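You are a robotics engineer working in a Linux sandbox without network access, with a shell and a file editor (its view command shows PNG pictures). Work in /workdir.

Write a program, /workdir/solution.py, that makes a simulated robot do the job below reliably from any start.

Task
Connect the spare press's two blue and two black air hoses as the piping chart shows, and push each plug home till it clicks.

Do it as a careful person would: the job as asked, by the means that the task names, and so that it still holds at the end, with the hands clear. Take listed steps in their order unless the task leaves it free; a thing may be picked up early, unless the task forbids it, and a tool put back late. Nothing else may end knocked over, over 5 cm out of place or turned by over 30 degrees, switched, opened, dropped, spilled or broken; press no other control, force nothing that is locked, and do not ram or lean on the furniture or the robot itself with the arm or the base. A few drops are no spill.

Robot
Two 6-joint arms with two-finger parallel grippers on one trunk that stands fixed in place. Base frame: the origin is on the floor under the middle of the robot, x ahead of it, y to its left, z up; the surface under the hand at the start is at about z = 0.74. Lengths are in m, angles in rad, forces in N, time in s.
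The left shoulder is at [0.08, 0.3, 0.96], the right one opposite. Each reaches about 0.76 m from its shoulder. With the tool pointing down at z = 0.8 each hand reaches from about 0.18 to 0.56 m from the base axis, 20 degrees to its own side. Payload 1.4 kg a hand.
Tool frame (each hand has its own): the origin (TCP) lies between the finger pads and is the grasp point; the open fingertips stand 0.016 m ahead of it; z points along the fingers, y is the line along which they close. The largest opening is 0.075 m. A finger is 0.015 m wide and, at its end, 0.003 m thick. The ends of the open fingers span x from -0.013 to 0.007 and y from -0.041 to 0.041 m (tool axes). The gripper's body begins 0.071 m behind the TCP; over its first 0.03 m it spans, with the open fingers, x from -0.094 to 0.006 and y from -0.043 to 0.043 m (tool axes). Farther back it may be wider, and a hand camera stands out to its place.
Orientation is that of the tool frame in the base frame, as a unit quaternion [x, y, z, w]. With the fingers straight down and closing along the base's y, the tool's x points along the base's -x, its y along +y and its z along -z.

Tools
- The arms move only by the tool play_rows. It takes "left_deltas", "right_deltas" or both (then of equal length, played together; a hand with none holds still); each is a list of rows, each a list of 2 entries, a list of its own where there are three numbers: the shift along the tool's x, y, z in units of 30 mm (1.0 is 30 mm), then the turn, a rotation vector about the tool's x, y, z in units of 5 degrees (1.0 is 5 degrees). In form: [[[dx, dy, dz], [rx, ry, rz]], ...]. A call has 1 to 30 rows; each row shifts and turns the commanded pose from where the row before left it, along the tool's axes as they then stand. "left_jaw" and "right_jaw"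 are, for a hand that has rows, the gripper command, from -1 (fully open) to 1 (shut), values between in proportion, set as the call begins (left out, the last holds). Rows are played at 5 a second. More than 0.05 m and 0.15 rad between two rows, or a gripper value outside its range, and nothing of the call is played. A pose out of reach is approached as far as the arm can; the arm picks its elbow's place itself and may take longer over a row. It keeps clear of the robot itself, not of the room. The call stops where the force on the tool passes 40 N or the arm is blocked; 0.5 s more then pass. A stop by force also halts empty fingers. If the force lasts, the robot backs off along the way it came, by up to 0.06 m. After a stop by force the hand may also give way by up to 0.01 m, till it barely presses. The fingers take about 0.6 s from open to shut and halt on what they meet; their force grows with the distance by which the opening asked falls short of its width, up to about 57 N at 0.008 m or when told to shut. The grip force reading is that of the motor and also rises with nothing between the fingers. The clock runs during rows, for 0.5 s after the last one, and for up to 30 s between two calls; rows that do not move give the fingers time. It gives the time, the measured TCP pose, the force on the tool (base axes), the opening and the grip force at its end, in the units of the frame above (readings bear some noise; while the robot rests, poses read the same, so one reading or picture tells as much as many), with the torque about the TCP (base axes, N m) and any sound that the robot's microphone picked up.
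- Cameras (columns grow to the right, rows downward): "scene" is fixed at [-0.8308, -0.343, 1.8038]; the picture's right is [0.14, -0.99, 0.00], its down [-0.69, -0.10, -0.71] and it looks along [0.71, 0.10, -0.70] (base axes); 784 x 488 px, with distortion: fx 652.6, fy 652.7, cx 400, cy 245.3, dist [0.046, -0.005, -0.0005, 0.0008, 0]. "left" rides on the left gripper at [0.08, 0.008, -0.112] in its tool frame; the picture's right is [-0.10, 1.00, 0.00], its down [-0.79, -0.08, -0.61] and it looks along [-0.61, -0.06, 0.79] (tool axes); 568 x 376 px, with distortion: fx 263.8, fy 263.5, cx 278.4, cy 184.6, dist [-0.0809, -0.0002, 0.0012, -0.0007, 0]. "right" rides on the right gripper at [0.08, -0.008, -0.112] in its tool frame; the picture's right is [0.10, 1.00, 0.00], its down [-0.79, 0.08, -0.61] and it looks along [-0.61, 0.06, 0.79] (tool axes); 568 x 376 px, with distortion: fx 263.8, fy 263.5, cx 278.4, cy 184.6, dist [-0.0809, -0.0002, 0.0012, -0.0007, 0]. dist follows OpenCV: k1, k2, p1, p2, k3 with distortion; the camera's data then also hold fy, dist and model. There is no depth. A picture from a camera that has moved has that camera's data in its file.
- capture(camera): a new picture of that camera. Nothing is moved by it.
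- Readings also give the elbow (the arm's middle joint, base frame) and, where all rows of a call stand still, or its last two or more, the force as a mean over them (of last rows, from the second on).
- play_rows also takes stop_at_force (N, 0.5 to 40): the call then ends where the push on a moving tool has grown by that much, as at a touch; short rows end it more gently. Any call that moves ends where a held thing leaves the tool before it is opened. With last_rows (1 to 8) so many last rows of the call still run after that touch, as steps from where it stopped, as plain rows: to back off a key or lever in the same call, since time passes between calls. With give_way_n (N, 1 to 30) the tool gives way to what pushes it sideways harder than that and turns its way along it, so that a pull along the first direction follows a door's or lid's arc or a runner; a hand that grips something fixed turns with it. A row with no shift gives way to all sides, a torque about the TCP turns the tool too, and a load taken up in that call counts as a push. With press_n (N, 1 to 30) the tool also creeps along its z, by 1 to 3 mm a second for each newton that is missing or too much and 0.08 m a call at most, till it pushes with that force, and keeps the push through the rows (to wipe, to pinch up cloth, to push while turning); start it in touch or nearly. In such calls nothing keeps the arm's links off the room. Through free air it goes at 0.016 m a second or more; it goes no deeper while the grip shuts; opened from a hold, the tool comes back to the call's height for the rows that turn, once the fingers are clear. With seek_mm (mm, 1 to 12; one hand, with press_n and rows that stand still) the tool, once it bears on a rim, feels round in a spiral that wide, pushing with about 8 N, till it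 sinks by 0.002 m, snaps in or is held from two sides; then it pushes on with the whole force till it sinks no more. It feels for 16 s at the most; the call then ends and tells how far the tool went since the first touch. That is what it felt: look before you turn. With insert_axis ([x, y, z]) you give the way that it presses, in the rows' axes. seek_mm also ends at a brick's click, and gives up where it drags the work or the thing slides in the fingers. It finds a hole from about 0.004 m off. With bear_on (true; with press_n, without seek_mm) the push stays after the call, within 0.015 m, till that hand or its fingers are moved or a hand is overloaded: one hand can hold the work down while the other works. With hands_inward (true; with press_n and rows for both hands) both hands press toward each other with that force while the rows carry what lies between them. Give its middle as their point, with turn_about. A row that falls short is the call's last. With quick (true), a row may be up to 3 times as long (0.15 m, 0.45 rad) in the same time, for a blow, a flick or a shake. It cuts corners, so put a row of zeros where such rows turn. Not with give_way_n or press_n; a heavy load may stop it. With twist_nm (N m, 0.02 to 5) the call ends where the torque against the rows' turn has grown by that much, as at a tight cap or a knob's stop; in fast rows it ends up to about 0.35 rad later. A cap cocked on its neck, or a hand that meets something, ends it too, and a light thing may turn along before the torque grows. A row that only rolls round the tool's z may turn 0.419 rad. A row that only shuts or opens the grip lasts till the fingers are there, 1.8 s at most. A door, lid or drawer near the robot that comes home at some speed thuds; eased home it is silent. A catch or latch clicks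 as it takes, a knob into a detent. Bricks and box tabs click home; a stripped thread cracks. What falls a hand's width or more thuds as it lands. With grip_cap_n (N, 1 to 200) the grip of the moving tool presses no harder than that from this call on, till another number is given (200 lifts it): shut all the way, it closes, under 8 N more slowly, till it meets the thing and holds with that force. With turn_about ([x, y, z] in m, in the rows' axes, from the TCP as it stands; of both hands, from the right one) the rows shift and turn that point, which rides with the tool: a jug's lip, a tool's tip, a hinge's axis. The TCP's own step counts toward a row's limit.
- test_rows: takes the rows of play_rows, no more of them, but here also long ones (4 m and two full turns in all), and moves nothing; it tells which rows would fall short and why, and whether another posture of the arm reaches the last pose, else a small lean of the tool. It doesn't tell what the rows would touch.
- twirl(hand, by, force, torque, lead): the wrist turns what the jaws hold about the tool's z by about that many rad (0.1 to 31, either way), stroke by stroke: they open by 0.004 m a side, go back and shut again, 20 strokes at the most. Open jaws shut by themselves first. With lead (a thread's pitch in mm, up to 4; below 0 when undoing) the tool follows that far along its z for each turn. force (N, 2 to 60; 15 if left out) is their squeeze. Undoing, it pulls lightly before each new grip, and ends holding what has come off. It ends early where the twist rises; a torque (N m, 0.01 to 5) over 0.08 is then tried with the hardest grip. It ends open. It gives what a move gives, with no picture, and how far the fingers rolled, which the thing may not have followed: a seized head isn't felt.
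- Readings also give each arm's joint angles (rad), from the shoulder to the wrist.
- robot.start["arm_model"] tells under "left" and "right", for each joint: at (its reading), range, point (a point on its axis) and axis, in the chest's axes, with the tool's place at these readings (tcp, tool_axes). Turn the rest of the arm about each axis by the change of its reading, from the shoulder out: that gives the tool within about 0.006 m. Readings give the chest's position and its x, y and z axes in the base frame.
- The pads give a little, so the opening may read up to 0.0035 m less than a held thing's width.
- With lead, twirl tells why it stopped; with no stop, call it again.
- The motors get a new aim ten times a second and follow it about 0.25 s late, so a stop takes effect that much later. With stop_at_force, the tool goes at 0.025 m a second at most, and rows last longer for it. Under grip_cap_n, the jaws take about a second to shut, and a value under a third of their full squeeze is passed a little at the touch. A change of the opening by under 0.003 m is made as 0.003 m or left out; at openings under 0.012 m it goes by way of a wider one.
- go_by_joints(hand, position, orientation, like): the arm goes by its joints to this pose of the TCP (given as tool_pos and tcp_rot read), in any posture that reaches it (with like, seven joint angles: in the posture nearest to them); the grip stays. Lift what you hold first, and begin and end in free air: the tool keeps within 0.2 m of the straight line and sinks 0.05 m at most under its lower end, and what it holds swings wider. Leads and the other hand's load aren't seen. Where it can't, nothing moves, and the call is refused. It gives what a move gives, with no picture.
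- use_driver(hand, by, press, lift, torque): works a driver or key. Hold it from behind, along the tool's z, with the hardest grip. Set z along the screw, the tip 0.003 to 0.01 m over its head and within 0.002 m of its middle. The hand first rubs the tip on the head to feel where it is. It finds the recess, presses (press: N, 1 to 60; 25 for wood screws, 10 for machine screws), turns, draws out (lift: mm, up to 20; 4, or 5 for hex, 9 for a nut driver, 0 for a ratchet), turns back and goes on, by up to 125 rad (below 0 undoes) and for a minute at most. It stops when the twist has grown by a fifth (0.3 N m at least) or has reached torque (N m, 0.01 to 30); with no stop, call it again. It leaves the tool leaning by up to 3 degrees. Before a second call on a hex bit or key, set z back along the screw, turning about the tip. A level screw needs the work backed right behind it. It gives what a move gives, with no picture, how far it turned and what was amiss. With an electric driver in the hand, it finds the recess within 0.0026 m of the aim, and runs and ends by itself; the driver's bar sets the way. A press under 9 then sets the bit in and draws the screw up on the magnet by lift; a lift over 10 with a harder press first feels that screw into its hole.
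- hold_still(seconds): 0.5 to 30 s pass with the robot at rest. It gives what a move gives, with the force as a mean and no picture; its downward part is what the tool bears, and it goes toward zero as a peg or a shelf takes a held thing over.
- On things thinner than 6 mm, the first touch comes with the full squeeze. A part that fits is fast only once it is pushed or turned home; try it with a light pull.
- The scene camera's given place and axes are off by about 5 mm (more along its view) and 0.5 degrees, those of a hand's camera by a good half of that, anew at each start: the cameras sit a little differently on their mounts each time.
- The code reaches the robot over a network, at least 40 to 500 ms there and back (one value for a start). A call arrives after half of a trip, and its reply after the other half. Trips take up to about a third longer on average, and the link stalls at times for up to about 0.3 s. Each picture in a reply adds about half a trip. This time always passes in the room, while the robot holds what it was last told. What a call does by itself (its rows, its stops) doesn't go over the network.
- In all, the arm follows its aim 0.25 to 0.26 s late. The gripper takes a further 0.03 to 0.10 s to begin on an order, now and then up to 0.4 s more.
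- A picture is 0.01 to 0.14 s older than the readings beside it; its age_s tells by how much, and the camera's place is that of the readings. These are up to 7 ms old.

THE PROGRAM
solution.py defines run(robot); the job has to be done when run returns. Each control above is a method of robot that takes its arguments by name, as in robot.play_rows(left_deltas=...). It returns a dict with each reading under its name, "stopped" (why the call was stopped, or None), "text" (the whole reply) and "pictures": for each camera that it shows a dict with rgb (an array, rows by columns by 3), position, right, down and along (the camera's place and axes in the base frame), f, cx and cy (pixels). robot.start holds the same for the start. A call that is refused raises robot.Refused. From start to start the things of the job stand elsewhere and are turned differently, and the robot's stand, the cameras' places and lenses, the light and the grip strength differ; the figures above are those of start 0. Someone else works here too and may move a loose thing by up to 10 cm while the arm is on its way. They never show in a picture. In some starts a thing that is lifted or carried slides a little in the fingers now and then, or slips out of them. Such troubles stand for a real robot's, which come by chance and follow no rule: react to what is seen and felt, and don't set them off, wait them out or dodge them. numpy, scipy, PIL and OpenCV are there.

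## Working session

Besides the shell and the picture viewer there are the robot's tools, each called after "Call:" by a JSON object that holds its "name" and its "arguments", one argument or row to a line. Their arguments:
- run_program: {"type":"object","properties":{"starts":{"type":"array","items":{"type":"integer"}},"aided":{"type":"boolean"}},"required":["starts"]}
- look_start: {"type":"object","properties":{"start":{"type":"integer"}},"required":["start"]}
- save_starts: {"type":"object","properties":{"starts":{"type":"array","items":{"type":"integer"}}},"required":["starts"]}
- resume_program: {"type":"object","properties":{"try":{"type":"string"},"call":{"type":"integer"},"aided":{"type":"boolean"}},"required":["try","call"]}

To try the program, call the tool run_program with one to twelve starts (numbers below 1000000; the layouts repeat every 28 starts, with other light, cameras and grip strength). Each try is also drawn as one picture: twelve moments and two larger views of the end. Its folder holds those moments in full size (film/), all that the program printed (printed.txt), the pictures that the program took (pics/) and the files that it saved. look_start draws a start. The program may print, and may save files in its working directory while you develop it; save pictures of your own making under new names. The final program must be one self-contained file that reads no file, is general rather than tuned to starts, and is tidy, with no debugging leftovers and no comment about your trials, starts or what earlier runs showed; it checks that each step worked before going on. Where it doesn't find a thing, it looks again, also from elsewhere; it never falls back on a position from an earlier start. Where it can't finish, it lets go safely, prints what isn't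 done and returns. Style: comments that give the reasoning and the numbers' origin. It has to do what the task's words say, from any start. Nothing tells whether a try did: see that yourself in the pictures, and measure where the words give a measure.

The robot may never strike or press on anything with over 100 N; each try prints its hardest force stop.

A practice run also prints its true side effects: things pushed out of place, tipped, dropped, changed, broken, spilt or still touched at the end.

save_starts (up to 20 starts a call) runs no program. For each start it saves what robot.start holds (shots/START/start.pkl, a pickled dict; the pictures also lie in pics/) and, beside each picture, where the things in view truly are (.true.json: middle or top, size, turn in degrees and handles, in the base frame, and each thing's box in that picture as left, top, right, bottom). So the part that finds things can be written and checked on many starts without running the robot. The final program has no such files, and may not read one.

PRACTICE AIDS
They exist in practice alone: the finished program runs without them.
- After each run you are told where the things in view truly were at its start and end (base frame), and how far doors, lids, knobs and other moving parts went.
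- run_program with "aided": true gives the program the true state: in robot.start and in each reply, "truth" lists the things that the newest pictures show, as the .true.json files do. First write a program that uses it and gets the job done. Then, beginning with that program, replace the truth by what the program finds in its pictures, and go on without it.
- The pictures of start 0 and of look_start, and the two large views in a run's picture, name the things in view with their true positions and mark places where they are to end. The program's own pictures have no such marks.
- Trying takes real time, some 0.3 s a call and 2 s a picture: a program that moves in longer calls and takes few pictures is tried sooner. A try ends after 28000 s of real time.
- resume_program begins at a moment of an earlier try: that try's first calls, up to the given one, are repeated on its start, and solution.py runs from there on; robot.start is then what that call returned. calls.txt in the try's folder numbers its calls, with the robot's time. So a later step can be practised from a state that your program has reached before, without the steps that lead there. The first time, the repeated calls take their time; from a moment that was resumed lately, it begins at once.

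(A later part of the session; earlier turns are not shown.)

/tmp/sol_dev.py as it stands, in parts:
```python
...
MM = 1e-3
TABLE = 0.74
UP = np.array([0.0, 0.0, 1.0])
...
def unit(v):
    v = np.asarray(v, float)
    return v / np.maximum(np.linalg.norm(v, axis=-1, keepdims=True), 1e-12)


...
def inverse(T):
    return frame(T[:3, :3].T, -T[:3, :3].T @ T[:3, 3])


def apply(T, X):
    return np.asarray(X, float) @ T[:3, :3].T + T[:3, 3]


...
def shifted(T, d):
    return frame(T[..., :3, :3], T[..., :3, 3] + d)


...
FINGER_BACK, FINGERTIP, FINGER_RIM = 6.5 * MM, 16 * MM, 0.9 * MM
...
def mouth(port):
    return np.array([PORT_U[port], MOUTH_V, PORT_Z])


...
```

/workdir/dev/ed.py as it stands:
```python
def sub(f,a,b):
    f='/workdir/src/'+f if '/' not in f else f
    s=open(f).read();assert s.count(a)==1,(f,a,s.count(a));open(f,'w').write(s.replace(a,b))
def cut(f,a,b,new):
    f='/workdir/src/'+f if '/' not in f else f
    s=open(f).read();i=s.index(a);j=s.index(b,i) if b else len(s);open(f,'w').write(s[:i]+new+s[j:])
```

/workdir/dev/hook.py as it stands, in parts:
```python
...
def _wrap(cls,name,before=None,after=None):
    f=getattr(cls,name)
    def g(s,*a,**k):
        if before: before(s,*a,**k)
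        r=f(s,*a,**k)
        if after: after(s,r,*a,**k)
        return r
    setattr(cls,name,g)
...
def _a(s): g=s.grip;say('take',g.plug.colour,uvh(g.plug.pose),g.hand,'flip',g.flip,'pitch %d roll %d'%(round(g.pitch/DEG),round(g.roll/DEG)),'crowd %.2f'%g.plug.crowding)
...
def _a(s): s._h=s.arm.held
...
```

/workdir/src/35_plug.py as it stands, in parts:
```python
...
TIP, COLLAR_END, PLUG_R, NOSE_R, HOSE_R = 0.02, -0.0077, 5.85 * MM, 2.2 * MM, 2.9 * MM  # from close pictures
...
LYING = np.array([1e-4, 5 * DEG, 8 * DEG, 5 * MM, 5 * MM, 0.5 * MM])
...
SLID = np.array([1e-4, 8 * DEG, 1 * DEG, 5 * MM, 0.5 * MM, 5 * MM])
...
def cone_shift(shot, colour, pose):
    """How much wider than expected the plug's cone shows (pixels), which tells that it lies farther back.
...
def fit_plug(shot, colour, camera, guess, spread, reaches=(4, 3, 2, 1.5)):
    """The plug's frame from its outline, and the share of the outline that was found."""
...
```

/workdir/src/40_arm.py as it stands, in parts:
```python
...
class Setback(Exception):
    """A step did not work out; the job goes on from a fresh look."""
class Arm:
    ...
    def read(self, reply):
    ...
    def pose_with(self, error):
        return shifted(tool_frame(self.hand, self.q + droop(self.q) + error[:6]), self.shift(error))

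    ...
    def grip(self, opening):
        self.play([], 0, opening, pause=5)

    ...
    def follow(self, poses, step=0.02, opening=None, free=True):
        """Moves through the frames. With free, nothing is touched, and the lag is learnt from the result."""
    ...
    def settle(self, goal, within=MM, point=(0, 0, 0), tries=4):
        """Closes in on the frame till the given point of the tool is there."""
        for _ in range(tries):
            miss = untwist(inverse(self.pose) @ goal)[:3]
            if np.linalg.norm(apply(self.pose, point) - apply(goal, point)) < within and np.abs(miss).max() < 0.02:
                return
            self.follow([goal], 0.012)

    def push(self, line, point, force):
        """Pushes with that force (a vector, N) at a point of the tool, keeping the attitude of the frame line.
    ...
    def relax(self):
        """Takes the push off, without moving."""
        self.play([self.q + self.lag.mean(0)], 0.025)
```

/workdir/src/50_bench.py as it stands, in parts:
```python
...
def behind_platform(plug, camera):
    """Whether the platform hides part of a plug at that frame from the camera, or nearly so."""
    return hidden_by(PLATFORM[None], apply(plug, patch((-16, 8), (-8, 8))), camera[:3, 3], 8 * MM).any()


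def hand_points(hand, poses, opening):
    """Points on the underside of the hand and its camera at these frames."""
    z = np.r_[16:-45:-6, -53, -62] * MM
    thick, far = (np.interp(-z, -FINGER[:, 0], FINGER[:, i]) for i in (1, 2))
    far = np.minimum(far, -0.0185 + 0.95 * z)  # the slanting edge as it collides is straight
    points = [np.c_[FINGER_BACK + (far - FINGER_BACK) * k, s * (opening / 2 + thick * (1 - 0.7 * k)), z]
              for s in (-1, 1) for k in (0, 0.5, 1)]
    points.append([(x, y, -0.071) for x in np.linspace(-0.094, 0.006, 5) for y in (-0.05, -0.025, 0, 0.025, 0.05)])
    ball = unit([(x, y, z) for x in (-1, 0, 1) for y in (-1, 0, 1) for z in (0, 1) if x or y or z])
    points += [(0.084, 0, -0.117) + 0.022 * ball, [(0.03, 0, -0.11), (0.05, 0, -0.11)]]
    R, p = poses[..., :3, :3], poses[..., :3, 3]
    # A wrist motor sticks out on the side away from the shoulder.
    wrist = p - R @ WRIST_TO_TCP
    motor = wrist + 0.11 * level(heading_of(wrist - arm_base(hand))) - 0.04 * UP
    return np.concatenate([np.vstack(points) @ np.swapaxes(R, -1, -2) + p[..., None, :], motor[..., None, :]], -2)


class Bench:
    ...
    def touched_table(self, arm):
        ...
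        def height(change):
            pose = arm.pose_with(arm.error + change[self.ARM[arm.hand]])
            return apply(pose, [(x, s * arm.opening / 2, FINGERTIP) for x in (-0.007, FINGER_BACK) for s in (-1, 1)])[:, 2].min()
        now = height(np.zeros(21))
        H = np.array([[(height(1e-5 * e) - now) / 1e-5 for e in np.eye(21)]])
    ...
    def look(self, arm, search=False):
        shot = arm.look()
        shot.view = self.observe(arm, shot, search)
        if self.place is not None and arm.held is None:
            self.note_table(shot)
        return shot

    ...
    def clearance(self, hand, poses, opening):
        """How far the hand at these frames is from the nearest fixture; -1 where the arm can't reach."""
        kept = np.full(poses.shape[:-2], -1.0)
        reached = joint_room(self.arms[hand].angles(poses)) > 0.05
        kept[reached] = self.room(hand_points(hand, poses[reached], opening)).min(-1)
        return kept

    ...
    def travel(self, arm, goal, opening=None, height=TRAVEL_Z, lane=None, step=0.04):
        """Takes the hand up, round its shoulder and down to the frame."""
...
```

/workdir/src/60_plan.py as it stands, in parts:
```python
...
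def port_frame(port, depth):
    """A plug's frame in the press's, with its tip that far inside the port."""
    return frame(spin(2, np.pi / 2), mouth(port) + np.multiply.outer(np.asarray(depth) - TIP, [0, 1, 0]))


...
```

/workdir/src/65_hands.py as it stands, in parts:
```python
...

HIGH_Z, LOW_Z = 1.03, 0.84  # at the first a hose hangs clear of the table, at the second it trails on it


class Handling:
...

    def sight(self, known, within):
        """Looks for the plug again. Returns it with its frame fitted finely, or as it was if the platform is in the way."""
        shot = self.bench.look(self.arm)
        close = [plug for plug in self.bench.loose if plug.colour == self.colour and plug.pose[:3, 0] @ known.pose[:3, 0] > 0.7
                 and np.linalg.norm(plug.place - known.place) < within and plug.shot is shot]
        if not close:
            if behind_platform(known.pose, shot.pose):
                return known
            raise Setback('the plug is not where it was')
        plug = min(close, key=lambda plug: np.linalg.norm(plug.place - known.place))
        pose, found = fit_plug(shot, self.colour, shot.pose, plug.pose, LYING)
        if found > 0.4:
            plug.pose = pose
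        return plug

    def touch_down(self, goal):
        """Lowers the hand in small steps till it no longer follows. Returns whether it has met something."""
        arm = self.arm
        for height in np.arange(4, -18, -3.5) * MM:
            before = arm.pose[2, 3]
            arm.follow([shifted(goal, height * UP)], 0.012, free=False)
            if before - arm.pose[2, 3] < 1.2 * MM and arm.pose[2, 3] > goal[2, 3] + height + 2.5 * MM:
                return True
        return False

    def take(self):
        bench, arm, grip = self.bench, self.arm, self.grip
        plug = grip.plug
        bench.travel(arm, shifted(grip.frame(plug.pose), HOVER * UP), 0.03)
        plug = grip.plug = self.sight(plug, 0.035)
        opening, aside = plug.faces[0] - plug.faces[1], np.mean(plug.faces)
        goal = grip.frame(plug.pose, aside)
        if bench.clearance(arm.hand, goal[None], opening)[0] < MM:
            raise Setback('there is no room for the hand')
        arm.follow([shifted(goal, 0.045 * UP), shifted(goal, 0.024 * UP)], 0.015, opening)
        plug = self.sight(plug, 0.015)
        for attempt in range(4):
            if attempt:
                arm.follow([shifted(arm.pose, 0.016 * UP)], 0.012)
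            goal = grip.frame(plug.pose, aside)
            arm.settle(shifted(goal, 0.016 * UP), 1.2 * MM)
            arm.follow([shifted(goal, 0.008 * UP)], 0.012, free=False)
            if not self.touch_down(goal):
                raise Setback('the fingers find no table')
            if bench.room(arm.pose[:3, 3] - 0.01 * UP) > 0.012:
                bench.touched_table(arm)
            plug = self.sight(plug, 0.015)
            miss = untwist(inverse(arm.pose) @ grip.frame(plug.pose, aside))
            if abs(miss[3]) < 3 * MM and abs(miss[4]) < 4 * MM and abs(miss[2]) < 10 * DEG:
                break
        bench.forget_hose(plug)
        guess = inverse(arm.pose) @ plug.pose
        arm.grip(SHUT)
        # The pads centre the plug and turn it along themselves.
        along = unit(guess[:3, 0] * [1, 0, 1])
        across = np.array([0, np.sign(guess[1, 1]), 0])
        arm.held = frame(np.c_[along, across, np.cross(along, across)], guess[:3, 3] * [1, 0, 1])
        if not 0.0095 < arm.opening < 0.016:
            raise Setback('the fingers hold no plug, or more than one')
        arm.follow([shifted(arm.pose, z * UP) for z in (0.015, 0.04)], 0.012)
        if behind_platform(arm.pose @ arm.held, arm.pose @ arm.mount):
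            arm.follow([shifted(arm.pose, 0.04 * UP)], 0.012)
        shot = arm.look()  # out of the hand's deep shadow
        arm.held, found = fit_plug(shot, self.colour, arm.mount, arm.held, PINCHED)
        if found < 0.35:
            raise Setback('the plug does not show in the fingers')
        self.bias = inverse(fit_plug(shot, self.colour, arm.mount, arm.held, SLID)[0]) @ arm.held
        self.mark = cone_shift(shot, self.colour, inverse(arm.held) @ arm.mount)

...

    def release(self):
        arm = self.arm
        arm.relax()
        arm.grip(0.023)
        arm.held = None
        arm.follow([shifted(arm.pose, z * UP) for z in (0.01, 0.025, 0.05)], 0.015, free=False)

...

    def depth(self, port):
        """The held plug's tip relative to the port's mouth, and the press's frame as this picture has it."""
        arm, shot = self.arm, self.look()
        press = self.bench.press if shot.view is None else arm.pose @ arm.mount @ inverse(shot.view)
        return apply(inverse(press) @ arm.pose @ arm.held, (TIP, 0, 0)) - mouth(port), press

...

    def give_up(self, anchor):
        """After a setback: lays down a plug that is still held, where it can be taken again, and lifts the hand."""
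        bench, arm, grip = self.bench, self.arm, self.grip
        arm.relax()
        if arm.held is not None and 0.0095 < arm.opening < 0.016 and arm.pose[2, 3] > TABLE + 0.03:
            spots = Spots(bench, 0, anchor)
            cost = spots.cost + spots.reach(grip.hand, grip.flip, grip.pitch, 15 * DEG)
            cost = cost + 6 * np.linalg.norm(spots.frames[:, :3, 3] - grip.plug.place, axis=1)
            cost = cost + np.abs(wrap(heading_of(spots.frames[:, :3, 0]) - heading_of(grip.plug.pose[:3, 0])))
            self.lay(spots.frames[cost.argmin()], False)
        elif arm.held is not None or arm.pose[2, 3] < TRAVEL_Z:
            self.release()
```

```bash
cd /workdir && cat src/70_job.py dev/hook.py; cat dev/ed.py dev/build.sh; cat dev/x4.py
```

```text
# ---------------------------------------------------------------- the job

# The piping chart: each hose's colour, its port on a cylinder and its port on the valve.
HOSES = (('black', 'LEFT B', '3'), ('black', 'RIGHT B', '4'), ('blue', 'LEFT A', '1'), ('blue', 'RIGHT A', '2'))
MOST_SHIFT = 0.04  # the press may be moved by 5 cm, and seating the plugs may add a little


def viewpoint(hand, place, height=0.96, turn=0.0, pitch=0.0):
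    """A tool frame from which the camera has the place on the table above the fingers in its picture."""
    x, y = place[:2] - arm_base(hand)[:2]
    return from_polar(hand, np.array([np.clip(np.arctan2(y, x), -2.3, 2.3), np.clip(np.hypot(x, y) - 0.02, 0.24, 0.43),
                                      height, turn, pitch, 0.0]))


class Job:
    def __init__(self, robot):
        self.bench = Bench(robot)
        self.last_end = {}  # for each colour, the end of the press toward which a hose was moved last
        self.moves = dict.fromkeys(PORT_U, 0)  # how often a plug has been laid ready for each port

    def calibrate_cameras(self):
        for arm in self.bench.arms.values():
            arm.mount, _ = fit_mount(arm.look(), arm.given_mount)

    def find_press(self):
        bench = self.bench
        for bearing in (None, -30, 40, 0, 75, -55):
            for hand, arm in bench.arms.items():
                if bearing is not None:
                    bench.use(hand)
                    bench.travel(arm, from_polar(hand, np.array([bearing * DEG * SIDE[hand], 0.25, 0.99, 0, 0, 0])), 0.02)
                if bench.look(arm, search=True).view is not None:
                    return
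        raise Setback('the press is nowhere to be seen')

    def calibrate_arms(self):
        bench = self.bench
        for hand in sorted(SIDE, key=lambda hand: np.linalg.norm(bench.place[:2] - arm_base(hand)[:2])):
            if np.linalg.norm(bench.place[:2] - arm_base(hand)[:2]) < 0.62:
                arm = bench.use(hand)
                for u, height, turn, pitch in ((-0.1, 0.95, 0, 0), (0, 0.92, 30, 10), (0.1, 0.95, 0, 0), (0, 0.92, -30, 0)):
                    bench.travel(arm, viewpoint(hand, apply(bench.press, (u, -0.03, 0)), height, turn * DEG, pitch * DEG), 0.02)
                    bench.look(arm, search=True)
        bench.chart = bench.press

    def zone(self, us, vs):
        """Points that cover that part of the table, in the press's frame."""
        u, v = np.meshgrid(np.arange(min(us), max(us) + MM, 0.025), np.arange(min(vs), max(vs) + MM, 0.025))
        X = apply(self.bench.press, np.c_[u.ravel(), v.ravel(), np.full(u.size, LYING_Z - TABLE)])
        return X[self.bench.room(X) > 0]

    def scan(self, X, enough=lambda: False, least=0.03):
        """Looks at the points from above, each time from where most of the rest shows."""
        bench, views = self.bench, []
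        for hand, arm in bench.arms.items():
            poses = from_polar(hand, np.array([(SIDE[hand] * bearing * DEG, distance, 0.96, turn * DEG, 0, 0) for bearing in range(-60, 136, 15)
                                               for distance in (0.23, 0.3, 0.37, 0.44) for turn in (-60, 0, 60)]))
            for pose in poses[(bench.clearance(hand, poses, 0.02) > 0.04) & (poses[:, 1, 3] * SIDE[hand] > -0.05)]:
                camera = pose @ arm.mount
                # A plug has to show as a whole.
                shown = np.linalg.norm(X - camera[:3, 3], axis=1) < 0.45
                for d in patch((-20, 20), (-20, 20)):
                    shown &= bench.in_sight(arm.shot, X + d, camera)
                views.append((arm, pose, shown))
        rest = np.ones(len(X), bool)
        while not enough():
            arm, pose, shown = max(views, key=lambda view: (view[2] & rest).mean() / (1 + np.linalg.norm(view[0].pose[:3, 3] - view[1][:3, 3])))
            if (shown & rest).mean() <= least:
                return
            bench.travel(bench.use(arm.hand), pose, 0.02)
            bench.look(arm)
            rest &= ~shown

    def choose(self, plugs, port, direct, anchor):
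        """The best way to bring one of the plugs nearer to the port: a grip, and where to lay it, or None to seat it."""
        bench, options, grips = self.bench, [], []
        ways, side = seaters(bench, port) if direct else {}, np.sign(PORT_U[port])
        for plug in plugs:
            path, bend = bench.trace(plug)
            # Once this plug is seated, the other has to lie beyond the press's end, where the hand has room.
            # It does if the hose bends that way and is drawn in from there. Each move in vain makes that count less.
            u, v, _ = apply(inverse(bench.press), path[-1]) - mouth(port) + [0, LEG, 0]
            fuss = 0 if anchor else np.clip(9 - 1.5 * self.moves[port], 0, 6)
            inward, inside = fuss * (bend == side), fuss * rescale(np.arctan2(side * u, v), 35 * DEG, 10 * DEG)
            for grip, cost in grips_for(bench, plug):
                grips.append((cost + 0.5 * inward, grip, bend))
                if (grip.hand, grip.pitch) in ways and not grip.flip and not grip.roll:
                    options.append((cost + ways[grip.hand, grip.pitch] + max(inward, inside), grip, None))
        if not options or min(option[0] for option in options) > REGRIP:
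            best = {(grip.hand, grip.flip, bend): (cost, grip) for cost, grip, bend in sorted(grips, key=lambda item: -item[0])}
            spots = {bend: Spots(bench, bend, anchor) for _, _, bend in best}
            for (_, _, bend), (cost, grip) in best.items():
                spot, more = spots[bend].best(grip, port)
                options.append((cost + more, grip, spot))
        if not options or not np.isfinite(min(option[0] for option in options)):
            raise Setback('no plug can be taken')
        return min(options, key=lambda option: option[0])[1:]

    def bring(self, plugs, port, direct=False, anchor=None):
        """Moves one of the plugs toward the port, and with direct into it, if that suits. anchor holds its other end."""
        bench = self.bench
        grip, spot = self.choose(plugs, port, direct, anchor)
        handling, before = Handling(bench, grip), grip.plug.place
        try:
            handling.take()
            if spot is None:
                handling.seat(port)
            else:
                self.moves[port] += 1
                handling.lay(spot, anchor is None)
        except Setback:
            bench.failed.append(grip)
            handling.give_up(anchor)
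            raise
        X = self.zone((-0.56, 0.56), (-0.4, 0.16))
        after = apply(bench.press, mouth(port)) if spot is None else spot[:3, 3]
        self.stale = X[(np.linalg.norm(X - before, axis=1) < 0.17) | (np.linalg.norm(X - after, axis=1) < 0.3)]

    def room_wanted(self):
        """How far each end of the press should go back for the hand to fit between the ports and the platform."""
        bench, start = self.bench, self.bench.place
        ports = [port for port in PORT_U if port not in bench.plugged]
        best = -np.inf, None
        for left, right in sorted(np.ndindex(9, 9), key=lambda steps: sum(steps) + max(steps)):
            left, right = 0.006 * left, 0.006 * right
            moved = bench.chart @ frame(spin(2, (right - left) / 0.36), (0, (left + right) / 2, 0))
            if left + right > 2 * MOST_SHIFT:
                continue
            bench.place = np.r_[moved[:2, 3], heading_of(moved[:3, 0])]
            room = min(max(seat_room(bench, hand, port, SEAT_PITCHES[1]) for hand in SIDE) for port in ports)
            best = max(best, (room, (left, right)))
            if room > 0.011:
                break
        bench.place = start
        return best[1]

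    def shove(self, port, distance):
        """Slides one end of the press back, with the side of the shut fingers against that port's fitting."""
        bench, way, options = self.bench, self.bench.press[:3, 1], []
        for hand in SIDE:
            for facing in (1, -1):
                point = np.array([-3, 4.5 * facing, 6]) * MM
                for pitch in (0.0, 12 * DEG, -8 * DEG):
                    R = attitude(heading_of(facing * bench.press[:3, 0]), pitch)
                    line = frame(R, apply(bench.press, mouth(port)) - R @ point)
                    q = bench.arms[hand].angles(shifted(line, distance * way))
                    room = bench.clearance(hand, shifted(line, np.outer([-0.012], way)), SHUT)[0]
                    if room > 0.002 and joint_room(q) > 0:
                        aim = q + jacobian(hand, q, point).T @ way * 24 / STIFFNESS
                        options.append((min(room, 0.012) * 40 + min(joint_room(aim), 0.4) - abs(pitch), hand, line, point))
        if not options:
            raise Setback('the press cannot be reached')
        _, hand, line, point = max(options, key=lambda option: option[0])
        arm, near = bench.use(hand), -0.009 * way
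        bench.travel(arm, shifted(line, near + 0.06 * UP), SHUT)
        before = bench.press
        bench.look(arm)
        line = bench.press @ inverse(before) @ line
        arm.follow([shifted(line, near + z * UP) for z in (0.03, 0.012)], 0.012)
        arm.settle(shifted(line, near), 1.5 * MM)
        arm.follow([line], 0.012, free=False)
        for force in (4, 9, 13):
            arm.push(line, point, force * way)
        start = last = way @ apply(arm.pose, point)
        for _ in range(40):  # the force grows only while the press stands still
            arm.push(line, point, force * way)
            now = way @ apply(arm.pose, point)
            if now - start > distance + 0.3 * MM * (force - 13) or force > 26:
                break
            force, last = force + 0.9 * (now - last < 2.5 * MM), now
        arm.relax()
        arm.follow([shifted(arm.pose, -0.012 * way), shifted(arm.pose, -0.012 * way + 0.05 * UP)], 0.012, free=False)
        bench.doubt_press(0.02)
        bench.place = bench.place + np.r_[0.35 * way[:2], np.sign(PORT_U[port]) / 0.275] * max(now - start, 0)
        self.look_at_press(arm, PORT_U[port] / 2)

    def look_at_press(self, arm, u=0.0):
        bench = self.bench
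        for turn in (0, 30, -30):
            bench.travel(arm, viewpoint(arm.hand, apply(bench.press, (u, -0.03, 0)), 0.95, turn * DEG), 0.02)
            if bench.look(arm, search=True).view is not None:
                return
        raise Setback('the press is out of sight')

    def make_room(self):
        bench, wanted = self.bench, np.array(self.room_wanted())
        for _ in range(8):
            now = inverse(bench.chart) @ bench.press
            short = wanted - apply(now, [(-0.18, 0, 0), (0.18, 0, 0)])[:, 1]
            room = min(max(seat_room(bench, hand, port, SEAT_PITCHES[1]) for hand in SIDE) for port in PORT_U)
            spare = MOST_SHIFT - np.linalg.norm(now[:2, 3])
            if room > 0.009 or short.max() < 0.003 or spare < 0.002:
                return
            self.shove(('LEFT A', 'RIGHT A')[short.argmax()], min(short.max() + 0.004, 0.03, spare / 0.5))

    def across(self, plug):
        return apply(inverse(self.bench.press), plug.place)[0]

    def separate(self, colour, plugs):
        """Works toward having one hose of the colour at each end of the press. Returns False if that is so.

        There is then no doubt which plugs belong together, and no hose has to be dragged past the ports.
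        """
        ports = {np.sign(PORT_U[outer]): outer for kind, outer, _ in HOSES if kind == colour}
        ends = {side: [plug for plug in plugs if side * self.across(plug) > 0] for side in ports}
        full = max(ports, key=lambda side: (len(ends[side]), side != self.last_end.get(colour)))
        many, few = ends[full], ends[-full]
        gap, a, b = min(((np.linalg.norm(a.place - b.place), a, b) for a in many for b in few),
                        key=lambda pair: pair[0], default=(np.inf, None, None))
        if not few:
            chosen, end = many, -full
        elif len(many) > 2:
            chosen, end = few + [min(many, key=lambda plug: np.linalg.norm(plug.bend - b.bend))], -full
        elif gap < (0.2 if len(plugs) == 4 else 0.3):
            chosen, end = ([a], full) if abs(self.across(a)) < abs(self.across(b)) else (few, -full)
        else:
            return False
        self.last_end[colour] = end
        self.bring(chosen, ports[end])
        return True

    def step(self):
        """Does the next thing that is wanted. Returns False when nothing is."""
        bench = self.bench
        # Black first, as its ports lie between the blue ones, and the hose that was moved last, as it lies on top.
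        hoses = sorted(HOSES, key=lambda hose: (hose[0] != 'black', np.sign(PORT_U[hose[1]]) != self.last_end.get(hose[0])))
        for colour, outer, inner in hoses:
            if inner in bench.plugged:
                continue
            plugs = [plug for plug in bench.loose if plug.colour == colour]
            # The outer port comes first, so that the other plug trails on the open table beyond the press's end.
            if outer in bench.plugged:
                bend = apply(bench.press, mouth(outer) - [0, LEG, 0])
                mates = [plug for plug in plugs if np.linalg.norm(plug.bend - bend) < 0.17]
                self.bring(sorted(mates, key=lambda plug: np.linalg.norm(plug.bend - bend))[:1], inner, True, outer)
            elif any(port in bench.plugged for kind, _, port in HOSES if kind == colour):
                self.bring(plugs, outer, True)
            elif not self.separate(colour, plugs):
                self.bring([plug for plug in plugs if self.across(plug) * PORT_U[outer] > 0], outer, True)
            return True
        return False

    def run(self):
        bench = self.bench
        self.calibrate_cameras()
        self.find_press()
        self.calibrate_arms()
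        self.make_room()
        self.stale = self.zone((-0.52, 0.52), (-0.36, 0.12))
        setbacks = 0
        while setbacks < 6 and sum(self.moves.values()) < 16:
            try:
                self.scan(self.stale, least=0.015)
                if not self.step():
                    break
            except Setback as why:
                print(why)
                setbacks += 1
                self.stale = self.zone((-0.52, 0.52), (-0.36, 0.12))
        for arm in bench.arms.values():
            bench.park(arm)


# ================= development only
import pickle as _pk, traceback as _tb, time as _time, sys as _sys
np.set_printoptions(precision=4,suppress=True,linewidth=200)
LOG=[];NOW={'n':0,'truth':None};_OUT=open('log.txt','w')
def say(*a): print('[%d]'%NOW['n'],*[np.round(x,4) if isinstance(x,(float,np.floating)) else x for x in a],file=_OUT,flush=True)
class Tap:
    def __init__(s,r): s._r=r;s.start=r.start;s.Refused=r.Refused
    def __getattr__(s,k):
        f=getattr(s._r,k)
        def g(**a):
            r=f(**a);NOW['n']+=1
            if k=='capture': NOW['truth']=r.get('truth');NOW['pic']=r['pictures'][a['camera']]
            else:
                x=[l for l in r['text'].split('\n') if not l.startswith(('left_','right_','chest','time','stops so')) and 'allow a turn' not in l and 'was blocked' not in l]
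                if x: say('   >',[l[:150] for l in x])
            return r
        return g
_look=Arm.look
def _logged(arm):
    sh=_look(arm);b=NOW['bench']
    LOG.append(dict(n=NOW['n'],hand=arm.hand,pic={k:v for k,v in NOW['pic'].items() if k!='rgb'},png=cv2.imencode('.png',NOW['pic']['rgb'])[1],pose=sh.pose,view=None,opening=sh.opening,mount=arm.mount,q=arm.q,error=arm.error,place=b.place,truth=NOW['truth'],tool=arm.pose,plugged=set(b.plugged),held=arm.held))
    return sh
Arm.look=_logged
def _wrap(cls,name,before=None,after=None):
    f=getattr(cls,name)
    def g(s,*a,**k):
        if before: before(s,*a,**k)
        r=f(s,*a,**k)
        if after: after(s,r,*a,**k)
        return r
    setattr(cls,name,g)
def _b(s,r,*a,**k): NOW['bench']=s
_wrap(Bench,'__init__',after=_b)
def _b(s,r,*a,**k): LOG[-1].update(pose=r.pose,view=r.view,place=s.place)
_wrap(Bench,'look',after=_b)
def _dir(t): y=(t['yaw']-90)*DEG;s=np.sin(t['tilt']*DEG);return np.array([np.cos(y)*s,np.sin(y)*s,-np.cos(t["tilt"]*DEG)])
def uvh(T): b=NOW['bench'];u,v,z=apply(inverse(b.press),T[:3,3])*1e3;return '(%d,%d,%d)'%(u,v,wrap(heading_of(T[:3,0])-b.place[2]-np.pi/2)/DEG)
def loose(): return ' '.join(p.colour[2]+uvh(p.pose)+'%.1f'%p.crowding for p in NOW['bench'].loose)
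def true_plug(c):
    T=[t for t in NOW['truth'] or [] if 'plug' in t['name']]
    return min(T,key=lambda t:np.linalg.norm(t['centre']-c)) if T else None
def true_press():
    T=[t for t in NOW['truth'] or [] if t['name']=='spare press']
    return frame(spin(2,T[0]['yaw']*DEG),[*T[0]['centre'][:2],.74]) if T else None
def _b(s,r,port):
    t=true_plug((s.arm.pose@s.arm.held)[:3,3]);P=true_press();x=''
    if t and P is not None: x=' true %s dir %s press %s'%(((apply(inverse(P),t['centre']+.02*_dir(t))-mouth(port))*1e3).round(1),(_dir(t)@P[:3,:3]/DEG)[::2].round(),(P[:2,3]*1e3).round())
    say('  tip',(r[0]*1e3).round(1),((inverse(r[1])@s.arm.pose@s.arm.held)[:3,0]/DEG)[::2].round(),'' if LOG[-1]['view'] is not None else 'NOVIEW',x)
_wrap(Handling,'depth',after=_b)
def _a(s): g=s.grip;say('take',g.plug.colour,uvh(g.plug.pose),g.hand,'flip',g.flip,'pitch %d roll %d'%(round(g.pitch/DEG),round(g.roll/DEG)),'crowd %.2f'%g.plug.crowding)
def _b(s,r):
    a=s.arm;t=true_plug((a.pose@a.held)[:3,3])
    say(' held',(a.held[:3,3]*1e3).round(1),'tilt %.1f'%(np.arcsin((a.pose@a.held)[2,0])/DEG),'true',t and (t['tilt']-90,t['centre'][2]),'w',a.opening,'bias',(s.bias[:3,3]*1e3).round(1),'faces',np.array(s.grip.plug.faces)*1e3,'crowd %.2f'%s.grip.plug.crowding)
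_wrap(Handling,'take',_a,_b)
_wrap(Handling,'lay',lambda s,spot,*a,**k:say('lay',uvh(spot),a))
_wrap(Handling,'seat',lambda s,port:say('seat',port))
_wrap(Handling,'touch_down',after=lambda s,r,goal:(not r or abs(s.arm.pose[2,3]-goal[2,3])>.003) and say('  touch',r,((s.arm.pose[:3,3]-goal[:3,3])*1e3).round(1)))
def _a(s): s._h=s.arm.held
def _b(s,r):
    if s._h is not s.arm.held: say('  SLID',(untwist(inverse(s._h)@s.arm.held)/np.repeat([DEG,MM],3)).round(1))
_wrap(Handling,'look',_a,_b)
def _b(s,r,line,point,force): NOW['F']=np.linalg.norm(force);NOW.setdefault('pushes',[]).append('%.0f:%.1f%s'%(NOW['F'],1e3*unit(force)@(apply(s.pose,point)-apply(line,point)),'B' if r else ''))
_wrap(Arm,'push',after=_b)
_wrap(Arm,'relax',lambda s:NOW.get('pushes') and say('  pushes',*NOW.pop('pushes')))
_wrap(Job,'scan',after=lambda s,r,*a,**k:say('scan',loose()))
def save(): _pk.dump(LOG,open('log.pkl','wb'))
VERB=False
def _b(s,r,poses,*a,**k):
    if VERB: say('    follow',((s.pose[:3,3]-poses[-1][:3,3])*1e3).round(1),'dq',((s.q-s.joints(poses)[-1])*1e3).round(),'turn',((s.joints(poses)[-1]-s._q)*1e3).round(),'lag',(s.lag*1e3).round().ravel().astype(int))
def _a(s,*a,**k): s._q=s.q
_wrap(Arm,'follow',_a,_b)
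def _b(s,r,port,d):
    b=s.bench;P=true_press();say('shoved',port,d,'F',NOW.get('F'),'moved',(untwist(inverse(b.chart)@b.press)/np.repeat([DEG,MM],3))[2:5].round(1),'err',None if P is None else ((b.press-P)[:2,3]*1e3).round(1),'room',[round(1e3*max(seat_room(b,h,p,SEAT_PITCHES[1]) for h in SIDE)) for p in PORT_U])
_wrap(Job,'shove',after=_b)
_wrap(Job,'room_wanted',after=lambda s,r:say('room wanted',r))
_si=Setback.__init__
def _b(s,why): _si(s,why);say('SETBACK',why,[f.name for f in _tb.extract_stack()[-7:-1] if f.name!='g'],'openings',[a.opening for a in NOW['bench'].arms.values()])
Setback.__init__=_b
def _b(s,r,plugs,port,*a): say('choose',port,a,'of',len(plugs),'bend',s.bench.trace(r[0].plug)[1])
_wrap(Job,'choose',after=_b)
def _b(s,r,line,way): a=s.arm;t=apply(a.held,(TIP,0,0));say('  fed',((apply(a.pose,t)-apply(line,t))@s.bench.press[:3,:3]*1e3).round(1))
_wrap(Handling,'feed',after=_b)
def run(robot):
    robot=Tap(robot);j=Job(robot);t0=_time.process_time()
    try: j.run()
    except Exception: _tb.print_exc(file=_sys.stdout,limit=-3)
    print('plugged',sorted(j.bench.plugged),'cpu %d'%(_time.process_time()-t0));save()
def sub(f,a,b):
    f='/workdir/src/'+f if '/' not in f else f
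    s=open(f).read();assert s.count(a)==1,(f,a,s.count(a));open(f,'w').write(s.replace(a,b))
def cut(f,a,b,new):
    f='/workdir/src/'+f if '/' not in f else f
    s=open(f).read();i=s.index(a);j=s.index(b,i) if b else len(s);open(f,'w').write(s[:i]+new+s[j:])
cd /workdir; cat src/*.py dev/hook.py $1 > solution.py; python3 -m pyflakes solution.py 2>/dev/null | grep -v redefinition | head; python3 -c "compile(open('solution.py').read(),'s','exec')"
def mkarm(robot,hand):
    r=robot.capture(camera=hand);st=dict(robot.start);st.update(r);st['pictures']={hand:r['pictures'][hand]}
    class R:
        start=st;Refused=robot.Refused
        def __getattr__(s,k): return getattr(robot,k)
    return Arm(R(),hand)
def rows_for(frames):
    out=[]
    for A,B in zip(frames,frames[1:]):
        r=untwist(inverse(A)@B);out.append([(r[3:]/.03).tolist(),(r[:3]/(5*DEG)).tolist()])
    return out

def tru(robot,a,port):
    r=robot.capture(camera=a.hand);NOW['truth']=r['truth'];P=true_press();t=true_plug(a.pose[:3,3])
    return '%s dir %s press %s'%(((apply(inverse(P),t['centre']+.02*_dir(t))-mouth(port))*1e3).round(1),(_dir(t)@P[:3,:3]/DEG)[::2].round(),(P[:2,3]*1e3).round()),P
def ramps(robot,hand,port,seq,pt=(-.028,0,.017)):
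    a=mkarm(robot,hand);s,P=tru(robot,a,port);print(s);q0=a.q.copy();T0=tool_frame(hand,q0);a.take_hold()
    way=unit(-T0[:3,0]*[1,1,0]);J=jacobian(hand,q0,pt)
    for F,down,n in seq:
        aim=lambda k:tool_frame(hand,q0+J.T@(way*F-UP*down)*k/STIFFNESS)
        r=robot.play_rows(**{hand+'_deltas':rows_for([a.aim]+[aim(k) for k in np.linspace(0,1,n+1)[1:]])});a.read(r)
        a.aim=tool_frame(hand,a.q) if r['stopped'] else aim(1)
        d=apply(tool_frame(hand,a.q),pt)-apply(T0,pt)
        print(F,down,(r['stopped'] or '')[:17],'SNAP'*('snap' in r['text']),'dq',((a.q-q0)*1e3).round(),'fwd %.1f up %.1f'%(1e3*way@d,1e3*d[2]),tru(robot,a,port)[0])
        if 'snap' in r['text']: break
        a.take_hold()
```

```bash
cd /workdir && cp -r src /tmp/src_before_ctx && cat > /tmp/e1.py <<'EOF'
exec(open('/workdir/dev/ed.py').read())
H='65_hands.py'
cut(H,"    def sight(self, known, within):","    def take(self):",'''    def sight(self, known, within):
        """Looks for the plug again. Returns it with its frame fitted finely, and whether it showed."""
        shot = self.bench.look(self.arm)
        close = [plug for plug in self.bench.loose if plug.colour == self.colour and plug.pose[:3, 0] @ known.pose[:3, 0] > 0.7
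                 and np.linalg.norm(plug.place - known.place) < within and plug.shot is shot]
        if not close and behind_platform(known.pose, shot.pose):
            return known, True
        plug = min(close, key=lambda plug: np.linalg.norm(plug.place - known.place), default=known)
        pose, found = fit_plug(shot, self.colour, shot.pose, plug.pose, LYING, (4, 3, 2, 1.5) if close else (9, 6, 4, 3, 2, 1.5))
        if found > 0.4:
            plug.pose = pose
        return plug, bool(close) or found > 0.4

    def touch_down(self, goal):
        """Lowers the hand in small steps till it no longer follows. Returns whether it has met something."""
        arm, stalls = self.arm, 0
        for height in np.arange(4, -22, -3.5) * MM:
            before = arm.pose[2, 3]
            arm.follow([shifted(goal, height * UP)], 0.012, free=False)
            stalled = before - arm.pose[2, 3] < 1.2 * MM and arm.pose[2, 3] > goal[2, 3] + height + 2.5 * MM
            stalls = stalls + 1 if stalled else 0
            if stalls == 2:  # friction alone may hold it up for one step
                arm.follow([shifted(goal, (height + 4 * MM) * UP)], 0.012, free=False)
                return True
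        return False

''')
sub(H,'''        plug = grip.plug = self.sight(plug, 0.035)
''','''        plug, showed = self.sight(plug, 0.035)
        if not showed:
            raise Setback('the plug is not where it was')
        grip.plug = plug
''')
sub(H,'''0.015, opening)
        plug = self.sight(plug, 0.015)''','''0.015, opening)
        plug, _ = self.sight(plug, 0.015)''')
sub(H,'''            plug = self.sight(plug, 0.015)
            miss''','''            plug, _ = self.sight(plug, 0.015)
            miss''')
sub(H,'''        guess = inverse(arm.pose) @ plug.pose
''','''        # The plug lies on what the fingertips rest on, which may be other hoses.
        ray = unit(plug.place - (arm.pose @ arm.mount)[:3, 3])
        guess = inverse(arm.pose) @ shifted(plug.pose, ray / ray[2] * (lowest_tip(arm.pose, arm.opening) - TABLE))
''')
cut(H,"        self.bias = inverse(fit_plug","    def release(self):",'''        # Its size in the picture tells its distance only roughly; a gross error shows, though.
        by_size = fit_plug(shot, self.colour, arm.mount, arm.held, SLID)[0]
        farther = self.ray @ (by_size - arm.held)[:3, 3] - LOOKS_FARTHER
        if abs(farther) > 3.5 * MM:
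            arm.held = shifted(arm.held, farther * self.ray)
        self.note_hold(shot)

    @property
    def ray(self):
        """From the camera toward the held plug, in tool axes."""
        return unit((self.arm.held - self.arm.mount)[:3, 3])

    @property
    def tip(self):
        return apply(self.arm.held, (TIP, 0, 0))

    def note_hold(self, shot):
        """Notes how the plug looks where it is known to be, so that sliding can be told and measured."""
        arm = self.arm
        self.bias = inverse(fit_plug(shot, self.colour, arm.mount, arm.held, SLID)[0]) @ arm.held
        self.mark = cone_shift(shot, self.colour, inverse(arm.held) @ arm.mount)

    def check_hold(self, shot, strained=False):
        """Allows for it if the plug has slid in the fingers, as is likely when it has been strained."""
        arm = self.arm
        if arm.opening < 0.0095:
            raise Setback('the plug has slipped out')
        if strained or abs(cone_shift(shot, self.colour, inverse(arm.held) @ arm.mount) - self.mark) > 0.7:
            held, found = fit_plug(shot, self.colour, arm.mount, arm.held, SLID, (10, 6, 4, 3, 2, 1.5))
            if found > 0.5:
                arm.held = held @ self.bias
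                self.mark = cone_shift(shot, self.colour, inverse(arm.held) @ arm.mount)

''')
sub(H,'''it trails on it
''','''it trails on it
LOOKS_FARTHER = 2.3 * MM  # than it is: light and blur make a held plug look thin
''')
cut(H,"    def depth(self, port):","    def give_up(self",'''    def depth(self, port, free=True):
        """The held plug's tip relative to the port's mouth, and the press's frame as a new picture has it."""
        arm, shot = self.arm, self.bench.look(self.arm)
        if free:  # at the port, its ring spoils the plug's outline
            self.check_hold(shot)
        press = self.bench.press if shot.view is None else arm.pose @ arm.mount @ inverse(shot.view)
        return apply(inverse(press) @ arm.pose, self.tip) - mouth(port), press

    def line_up(self, port, offset):
        """Brings the tip before the port by sight. Returns the tool's frame for the first touch, and the way in."""
        arm = self.arm
        for depth, within in ((-0.005, 1.5 * MM), (-0.004, 0.7 * MM), (-0.003, 0.7 * MM), (-0.003, 1 * MM)):
            tip, press = self.depth(port, depth == -0.005)
            line = shifted(press @ port_frame(port, 0) @ inverse(arm.held), press[:3, :3] @ offset)
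            if np.hypot(*(tip - offset)[::2]) < within and tip[1] > -0.0065 and depth > -0.005:
                break
            if self.bench.clearance(arm.hand, line[None], 0.014)[0] < -5 * MM:
                raise Setback('the plug sits badly in the fingers')
            arm.settle(shifted(line, depth * press[:3, 1]), 0.5 * MM, self.tip, 3)
        return line, press[:3, 1]

    def feed(self, line, way):
        """Moves along the line till the plug meets something. A push through free air would swing the tip upward."""
        arm = self.arm
        for depth in np.arange(-1, 14, 2) * MM:
            goal = shifted(line, depth * way)
            arm.follow([goal], 0.012, free=False)
            if way @ (apply(goal, self.tip) - apply(arm.pose, self.tip)) > 2.8 * MM:
                return

    def press_home(self, line, way, snaps):
        """Pushes ever harder, till the plug snaps in (at 18 to 23 N) or something gives way.

        The soft wrist would ride up under a level push, and a push downward also keeps the press from sliding.
        """
        arm, down = self.arm, 0.28
        start = last = apply(arm.pose, self.tip)
        for force in np.arange(15.6, 29, 1.4):
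            if arm.snaps > snaps or (last - start)[2] > 4 * MM or way @ (last - start) > 0.02:
                return
            arm.push(line, self.tip, force * (way - down * UP))
            now = apply(arm.pose, self.tip)
            down, last = min(down + 0.1 * (way @ (now - last) > 4 * MM), 0.5), now

    def seat(self, port):
        bench, arm = self.bench, self.arm
        for gap in np.arange(12, 4, -1) * MM:
            goal = bench.press @ port_frame(port, -gap) @ inverse(arm.held)
            if bench.clearance(arm.hand, goal[None], 0.014)[0] > 0.008:
                break
        bench.travel(arm, shifted(goal, 0.05 * UP), None, LOW_Z, 0.11, 0.025)
        for height in (0.025, 0.0):
            above = self.depth(port)[1] @ port_frame(port, -gap) @ inverse(arm.held)
            arm.follow([shifted(above, (height + 0.012) * UP), shifted(above, height * UP)], 0.012)
        snaps, refusals = arm.snaps, 0
        for offset in np.array([(0, 0, 0), (0, 0, 0), (0, 0, -2.5), (0, 0, 2.5), (2, 0, 0), (-2, 0, 0)]) * MM:
            line, way = self.line_up(port, offset)
            self.feed(line, way)
            tips = []
            for forces in ((4,), (8, 13)):
                for force in forces:
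                    arm.push(line, self.tip, force * way)
                tips.append(self.depth(port, False)[0])
            # In the bore it gains 1.6 to 4 mm between these pushes, on the rim 0.6 mm at most.
            entered = arm.snaps > snaps or tips[1][1] - tips[0][1] > 1.3 * MM
            if entered:
                self.press_home(line, way, snaps)
                if arm.snaps > snaps:
                    bench.plugged.add(port)
                    self.release()
                    return
            arm.relax()
            for _ in range(1 + entered):
                arm.follow([shifted(arm.pose, -0.007 * way)], 0.012, free=False)
            shot = arm.look()
            if entered:
                self.check_hold(shot, True)
                refusals += 1
                if refusals == 2:
                    break
            else:
                # It stood on the port's rim, which tells how far from the camera the tip really is.
                ray = unit(self.tip - arm.mount[:3, 3])
                arm.held = shifted(arm.held, ray * np.clip(-tips[0][1] / (way @ arm.pose[:3, :3] @ ray), -0.01, 0.01))
                self.note_hold(shot)
        raise Setback(f'the plug does not go into port {port}')

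''')
B='50_bench.py'
sub(B,'''def hand_points(hand''','''def lowest_tip(pose, opening):
    """How high the lowest corner of the fingertips is."""
    return apply(pose, [(x, s * opening / 2, FINGERTIP) for x in (-0.007, FINGER_BACK) for s in (-1, 1)])[:, 2].min()


def hand_points(hand''')
sub(B,'''            pose = arm.pose_with(arm.error + change[self.ARM[arm.hand]])
            return apply(pose, [(x, s * arm.opening / 2, FINGERTIP) for x in (-0.007, FINGER_BACK) for s in (-1, 1)])[:, 2].min()
''','''            return lowest_tip(arm.pose_with(arm.error + change[self.ARM[arm.hand]]), arm.opening)
''')
J='70_job.py'
sub(J,'''        for _ in range(40):  # the force grows only while the press stands still
''','''        for _ in range(40):  # the force eases off as the press moves, or it would run on
''')
sub(J,'''force, last = force + 0.9 * (now - last < 2.5 * MM), now''','''force, last = force + 0.9 - 0.11 * (now - last) / MM - 0.4 * (now - start > 4 * MM), now''')
D='/workdir/dev/hook.py'
sub(D,"def _b(s,r,port):\n    t=true_plug","def _b(s,r,port,*a):\n    t=true_plug")
sub(D,'''def _a(s): s._h=s.arm.held
def _b(s,r):''','''def _a(s,*a): s._h=s.arm.held
def _b(s,r,*a):''')
sub(D,"_wrap(Handling,'look',_a,_b)","_wrap(Handling,'check_hold',_a,_b)")
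sub(D,"NOW['F']=np.linalg.norm(force)","NOW['F']=np.linalg.norm(force[:2])")
sub(D,"1e3*unit(force)@(apply(s.pose,point)-apply(line,point)),'B' if r else '')","1e3*unit(force*[1,1,0])@(apply(s.pose,point)-apply(line,point)),('/%.0f'%(1e3*(apply(s.pose,point)-apply(line,point))[2]))+('B' if r else ''))")
EOF
python3 /tmp/e1.py && sh dev/build.sh
```

```text
(no output)
```

Call:
{"name": "run_program", "arguments": {
  "starts": [0,13,2],
  "aided": true
}}

```text
start 0: the program ran to its end; ended at 1309 s after 796 calls; force stops 0; side effects: none; picture: runs/031_start0/film.png
truly, at the start (base frame, m): blue air hose middle [-0.107, -0.56, 0.744]; blue hose plug middle [-0.158, -0.459, 0.747], turned -166.0 degrees; blue hose plug middle [-0.117, -0.447, 0.747], turned -175.0 degrees; blue air hose middle [0.079, -0.566, 0.744]; blue hose plug middle [-0.007, -0.492, 0.747], turned -144.0 degrees; blue hose plug middle [0.026, -0.466, 0.747], turned -152.0 degrees; black air hose middle [0.493, -0.056, 0.744]; black hose plug middle [0.587, -0.12, 0.747], turned 42.0 degrees; black hose plug middle [0.557, -0.15, 0.747], turned 34.0 degrees; black air hose middle [0.328, -0.044, 0.744]; black hose plug middle [0.431, -0.091, 0.747], turned 52.0 degrees; black hose plug middle [0.407, -0.125, 0.747], turned 44.0 degrees; spare press middle [0.329, -0.386, 0.787], turned -123.0 degrees; piping chart middle [0.461, -0.59, 0.873], turned -131.0 degrees
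truly, at the end (base frame, m): blue air hose middle [0.252, -0.227, 0.769]; blue hose plug middle [0.309, -0.324, 0.786], turned 61.0 degrees; blue hose plug middle [0.366, -0.209, 0.786], turned 65.0 degrees; blue air hose middle [0.176, -0.41, 0.786]; blue hose plug middle [0.207, -0.53, 0.786], turned 58.0 degrees; blue hose plug middle [0.294, -0.355, 0.786], turned 65.0 degrees; black air hose middle [0.231, -0.275, 0.772]; black hose plug middle [0.279, -0.384, 0.786], turned 57.0 degrees; black hose plug middle [0.348, -0.245, 0.785], turned 66.0 degrees; black air hose middle [0.152, -0.412, 0.771]; black hose plug middle [0.224, -0.495, 0.785], turned 59.0 degrees; black hose plug middle [0.263, -0.416, 0.786], turned 64.0 degrees; spare press middle [0.349, -0.401, 0.787], turned -116.0 degrees; piping chart middle [0.463, -0.591, 0.873], turned -130.0 degrees
plugged ['1', '2', '3', '4', 'LEFT A', 'LEFT B', 'RIGHT A', 'RIGHT B'] cpu 46

start 13: the program ran to its end; ended at 1030 s after 680 calls; force stops 0; side effects: none; picture: runs/031_start13/film.png
truly, at the start (base frame, m): blue air hose middle [0.359, 0.106, 0.744]; blue hose plug middle [0.292, 0.014, 0.747], turned -49.0 degrees; blue hose plug middle [0.263, 0.046, 0.747], turned -57.0 degrees; blue air hose middle [0.449, 0.292, 0.748]; blue hose plug middle [0.435, 0.18, 0.747], turned -20.0 degrees; blue hose plug middle [0.394, 0.194, 0.748], turned -31.0 degrees; black air hose middle [-0.085, 0.635, 0.744]; black hose plug middle [-0.021, 0.729, 0.747], turned 133.0 degrees; black hose plug middle [0.008, 0.699, 0.747], turned 125.0 degrees; black air hose middle [-0.031, 0.554, 0.744]; black hose plug middle [0.042, 0.641, 0.747], turned 126.0 degrees; black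 hose plug middle [0.068, 0.608, 0.747], turned 118.0 degrees; spare press middle [0.247, 0.447, 0.787], turned -49.0 degrees; piping chart middle [0.459, 0.595, 0.873], turned -44.0 degrees
truly, at the end (base frame, m): blue air hose middle [0.365, 0.098, 0.744]; blue hose plug middle [0.291, 0.014, 0.747], turned -56.0 degrees; blue hose plug middle [0.259, 0.052, 0.747], turned -66.0 degrees; blue air hose middle [0.463, 0.295, 0.745]; blue hose plug middle [0.435, 0.184, 0.747], turned -27.0 degrees; blue hose plug middle [0.387, 0.21, 0.747], turned -42.0 degrees; black air hose middle [0.228, 0.29, 0.775]; black hose plug middle [0.331, 0.331, 0.786], turned 133.0 degrees; black hose plug middle [0.268, 0.394, 0.786], turned 136.0 degrees; black air hose middle [0.024, 0.453, 0.758]; black hose plug middle [-0.036, 0.576, 0.747], turned -145.0 degrees; black hose plug middle [0.132, 0.528, 0.785], turned 133.0 degrees; spare press middle [0.282, 0.48, 0.787], turned -45.0 degrees; piping chart middle [0.459, 0.595, 0.873], turned -44.0 degrees
stopped in row 4 (left hand): the held thing left the tool; the commanded pose is now the measured one
the arm fell short
the arm fell short
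the arm fell short
the arm fell short
the arm fell short
plugged ['4', 'LEFT B', 'RIGHT B'] cpu 40

start 2: the program ran to its end; ended at 686 s after 390 calls; force stops 0; side effects: none; picture: runs/031_start2/film.png
truly, at the start (base frame, m): blue air hose middle [0.35, -0.299, 0.748]; blue hose plug middle [0.239, -0.319, 0.747], turned -90.0 degrees; blue hose plug middle [0.24, -0.276, 0.747], turned -92.0 degrees; blue air hose middle [0.419, -0.265, 0.746]; blue hose plug middle [0.34, -0.195, 0.747], turned -136.0 degrees; blue hose plug middle [0.314, -0.23, 0.747], turned -114.0 degrees; black air hose middle [0.276, 0.312, 0.744]; black hose plug middle [0.388, 0.296, 0.747], turned 69.0 degrees; black hose plug middle [0.375, 0.258, 0.747], turned 61.0 degrees; black air hose middle [0.393, 0.362, 0.744]; black hose plug middle [0.506, 0.377, 0.747], turned 85.0 degrees; black hose plug middle [0.503, 0.337, 0.747], turned 77.0 degrees; spare press middle [0.517, -0.001, 0.787], turned -87.0 degrees; piping chart middle [0.72, -0.017, 0.873], turned -91.0 degrees
truly, at the end (base frame, m): blue air hose middle [0.35, -0.297, 0.748]; blue hose plug middle [0.239, -0.317, 0.747], turned -89.0 degrees; blue hose plug middle [0.24, -0.275, 0.747], turned -92.0 degrees; blue air hose middle [0.418, -0.266, 0.745]; blue hose plug middle [0.337, -0.196, 0.747], turned -138.0 degrees; blue hose plug middle [0.315, -0.229, 0.747], turned -114.0 degrees; black air hose middle [0.316, -0.213, 0.76]; black hose plug middle [0.365, -0.332, 0.749], turned -96.0 degrees; black hose plug middle [0.454, -0.144, 0.786], turned -88.0 degrees; black air hose middle [0.393, 0.362, 0.744]; black hose plug middle [0.506, 0.377, 0.747], turned 85.0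 degrees; black hose plug middle [0.503, 0.337, 0.747], turned 77.0 degrees; spare press middle [0.518, -0.001, 0.787], turned -87.0 degrees
the plug is not where it was
the arm fell short
no plug can be taken
no plug can be taken
no plug can be taken
no plug can be taken
plugged ['RIGHT B'] cpu 34
```

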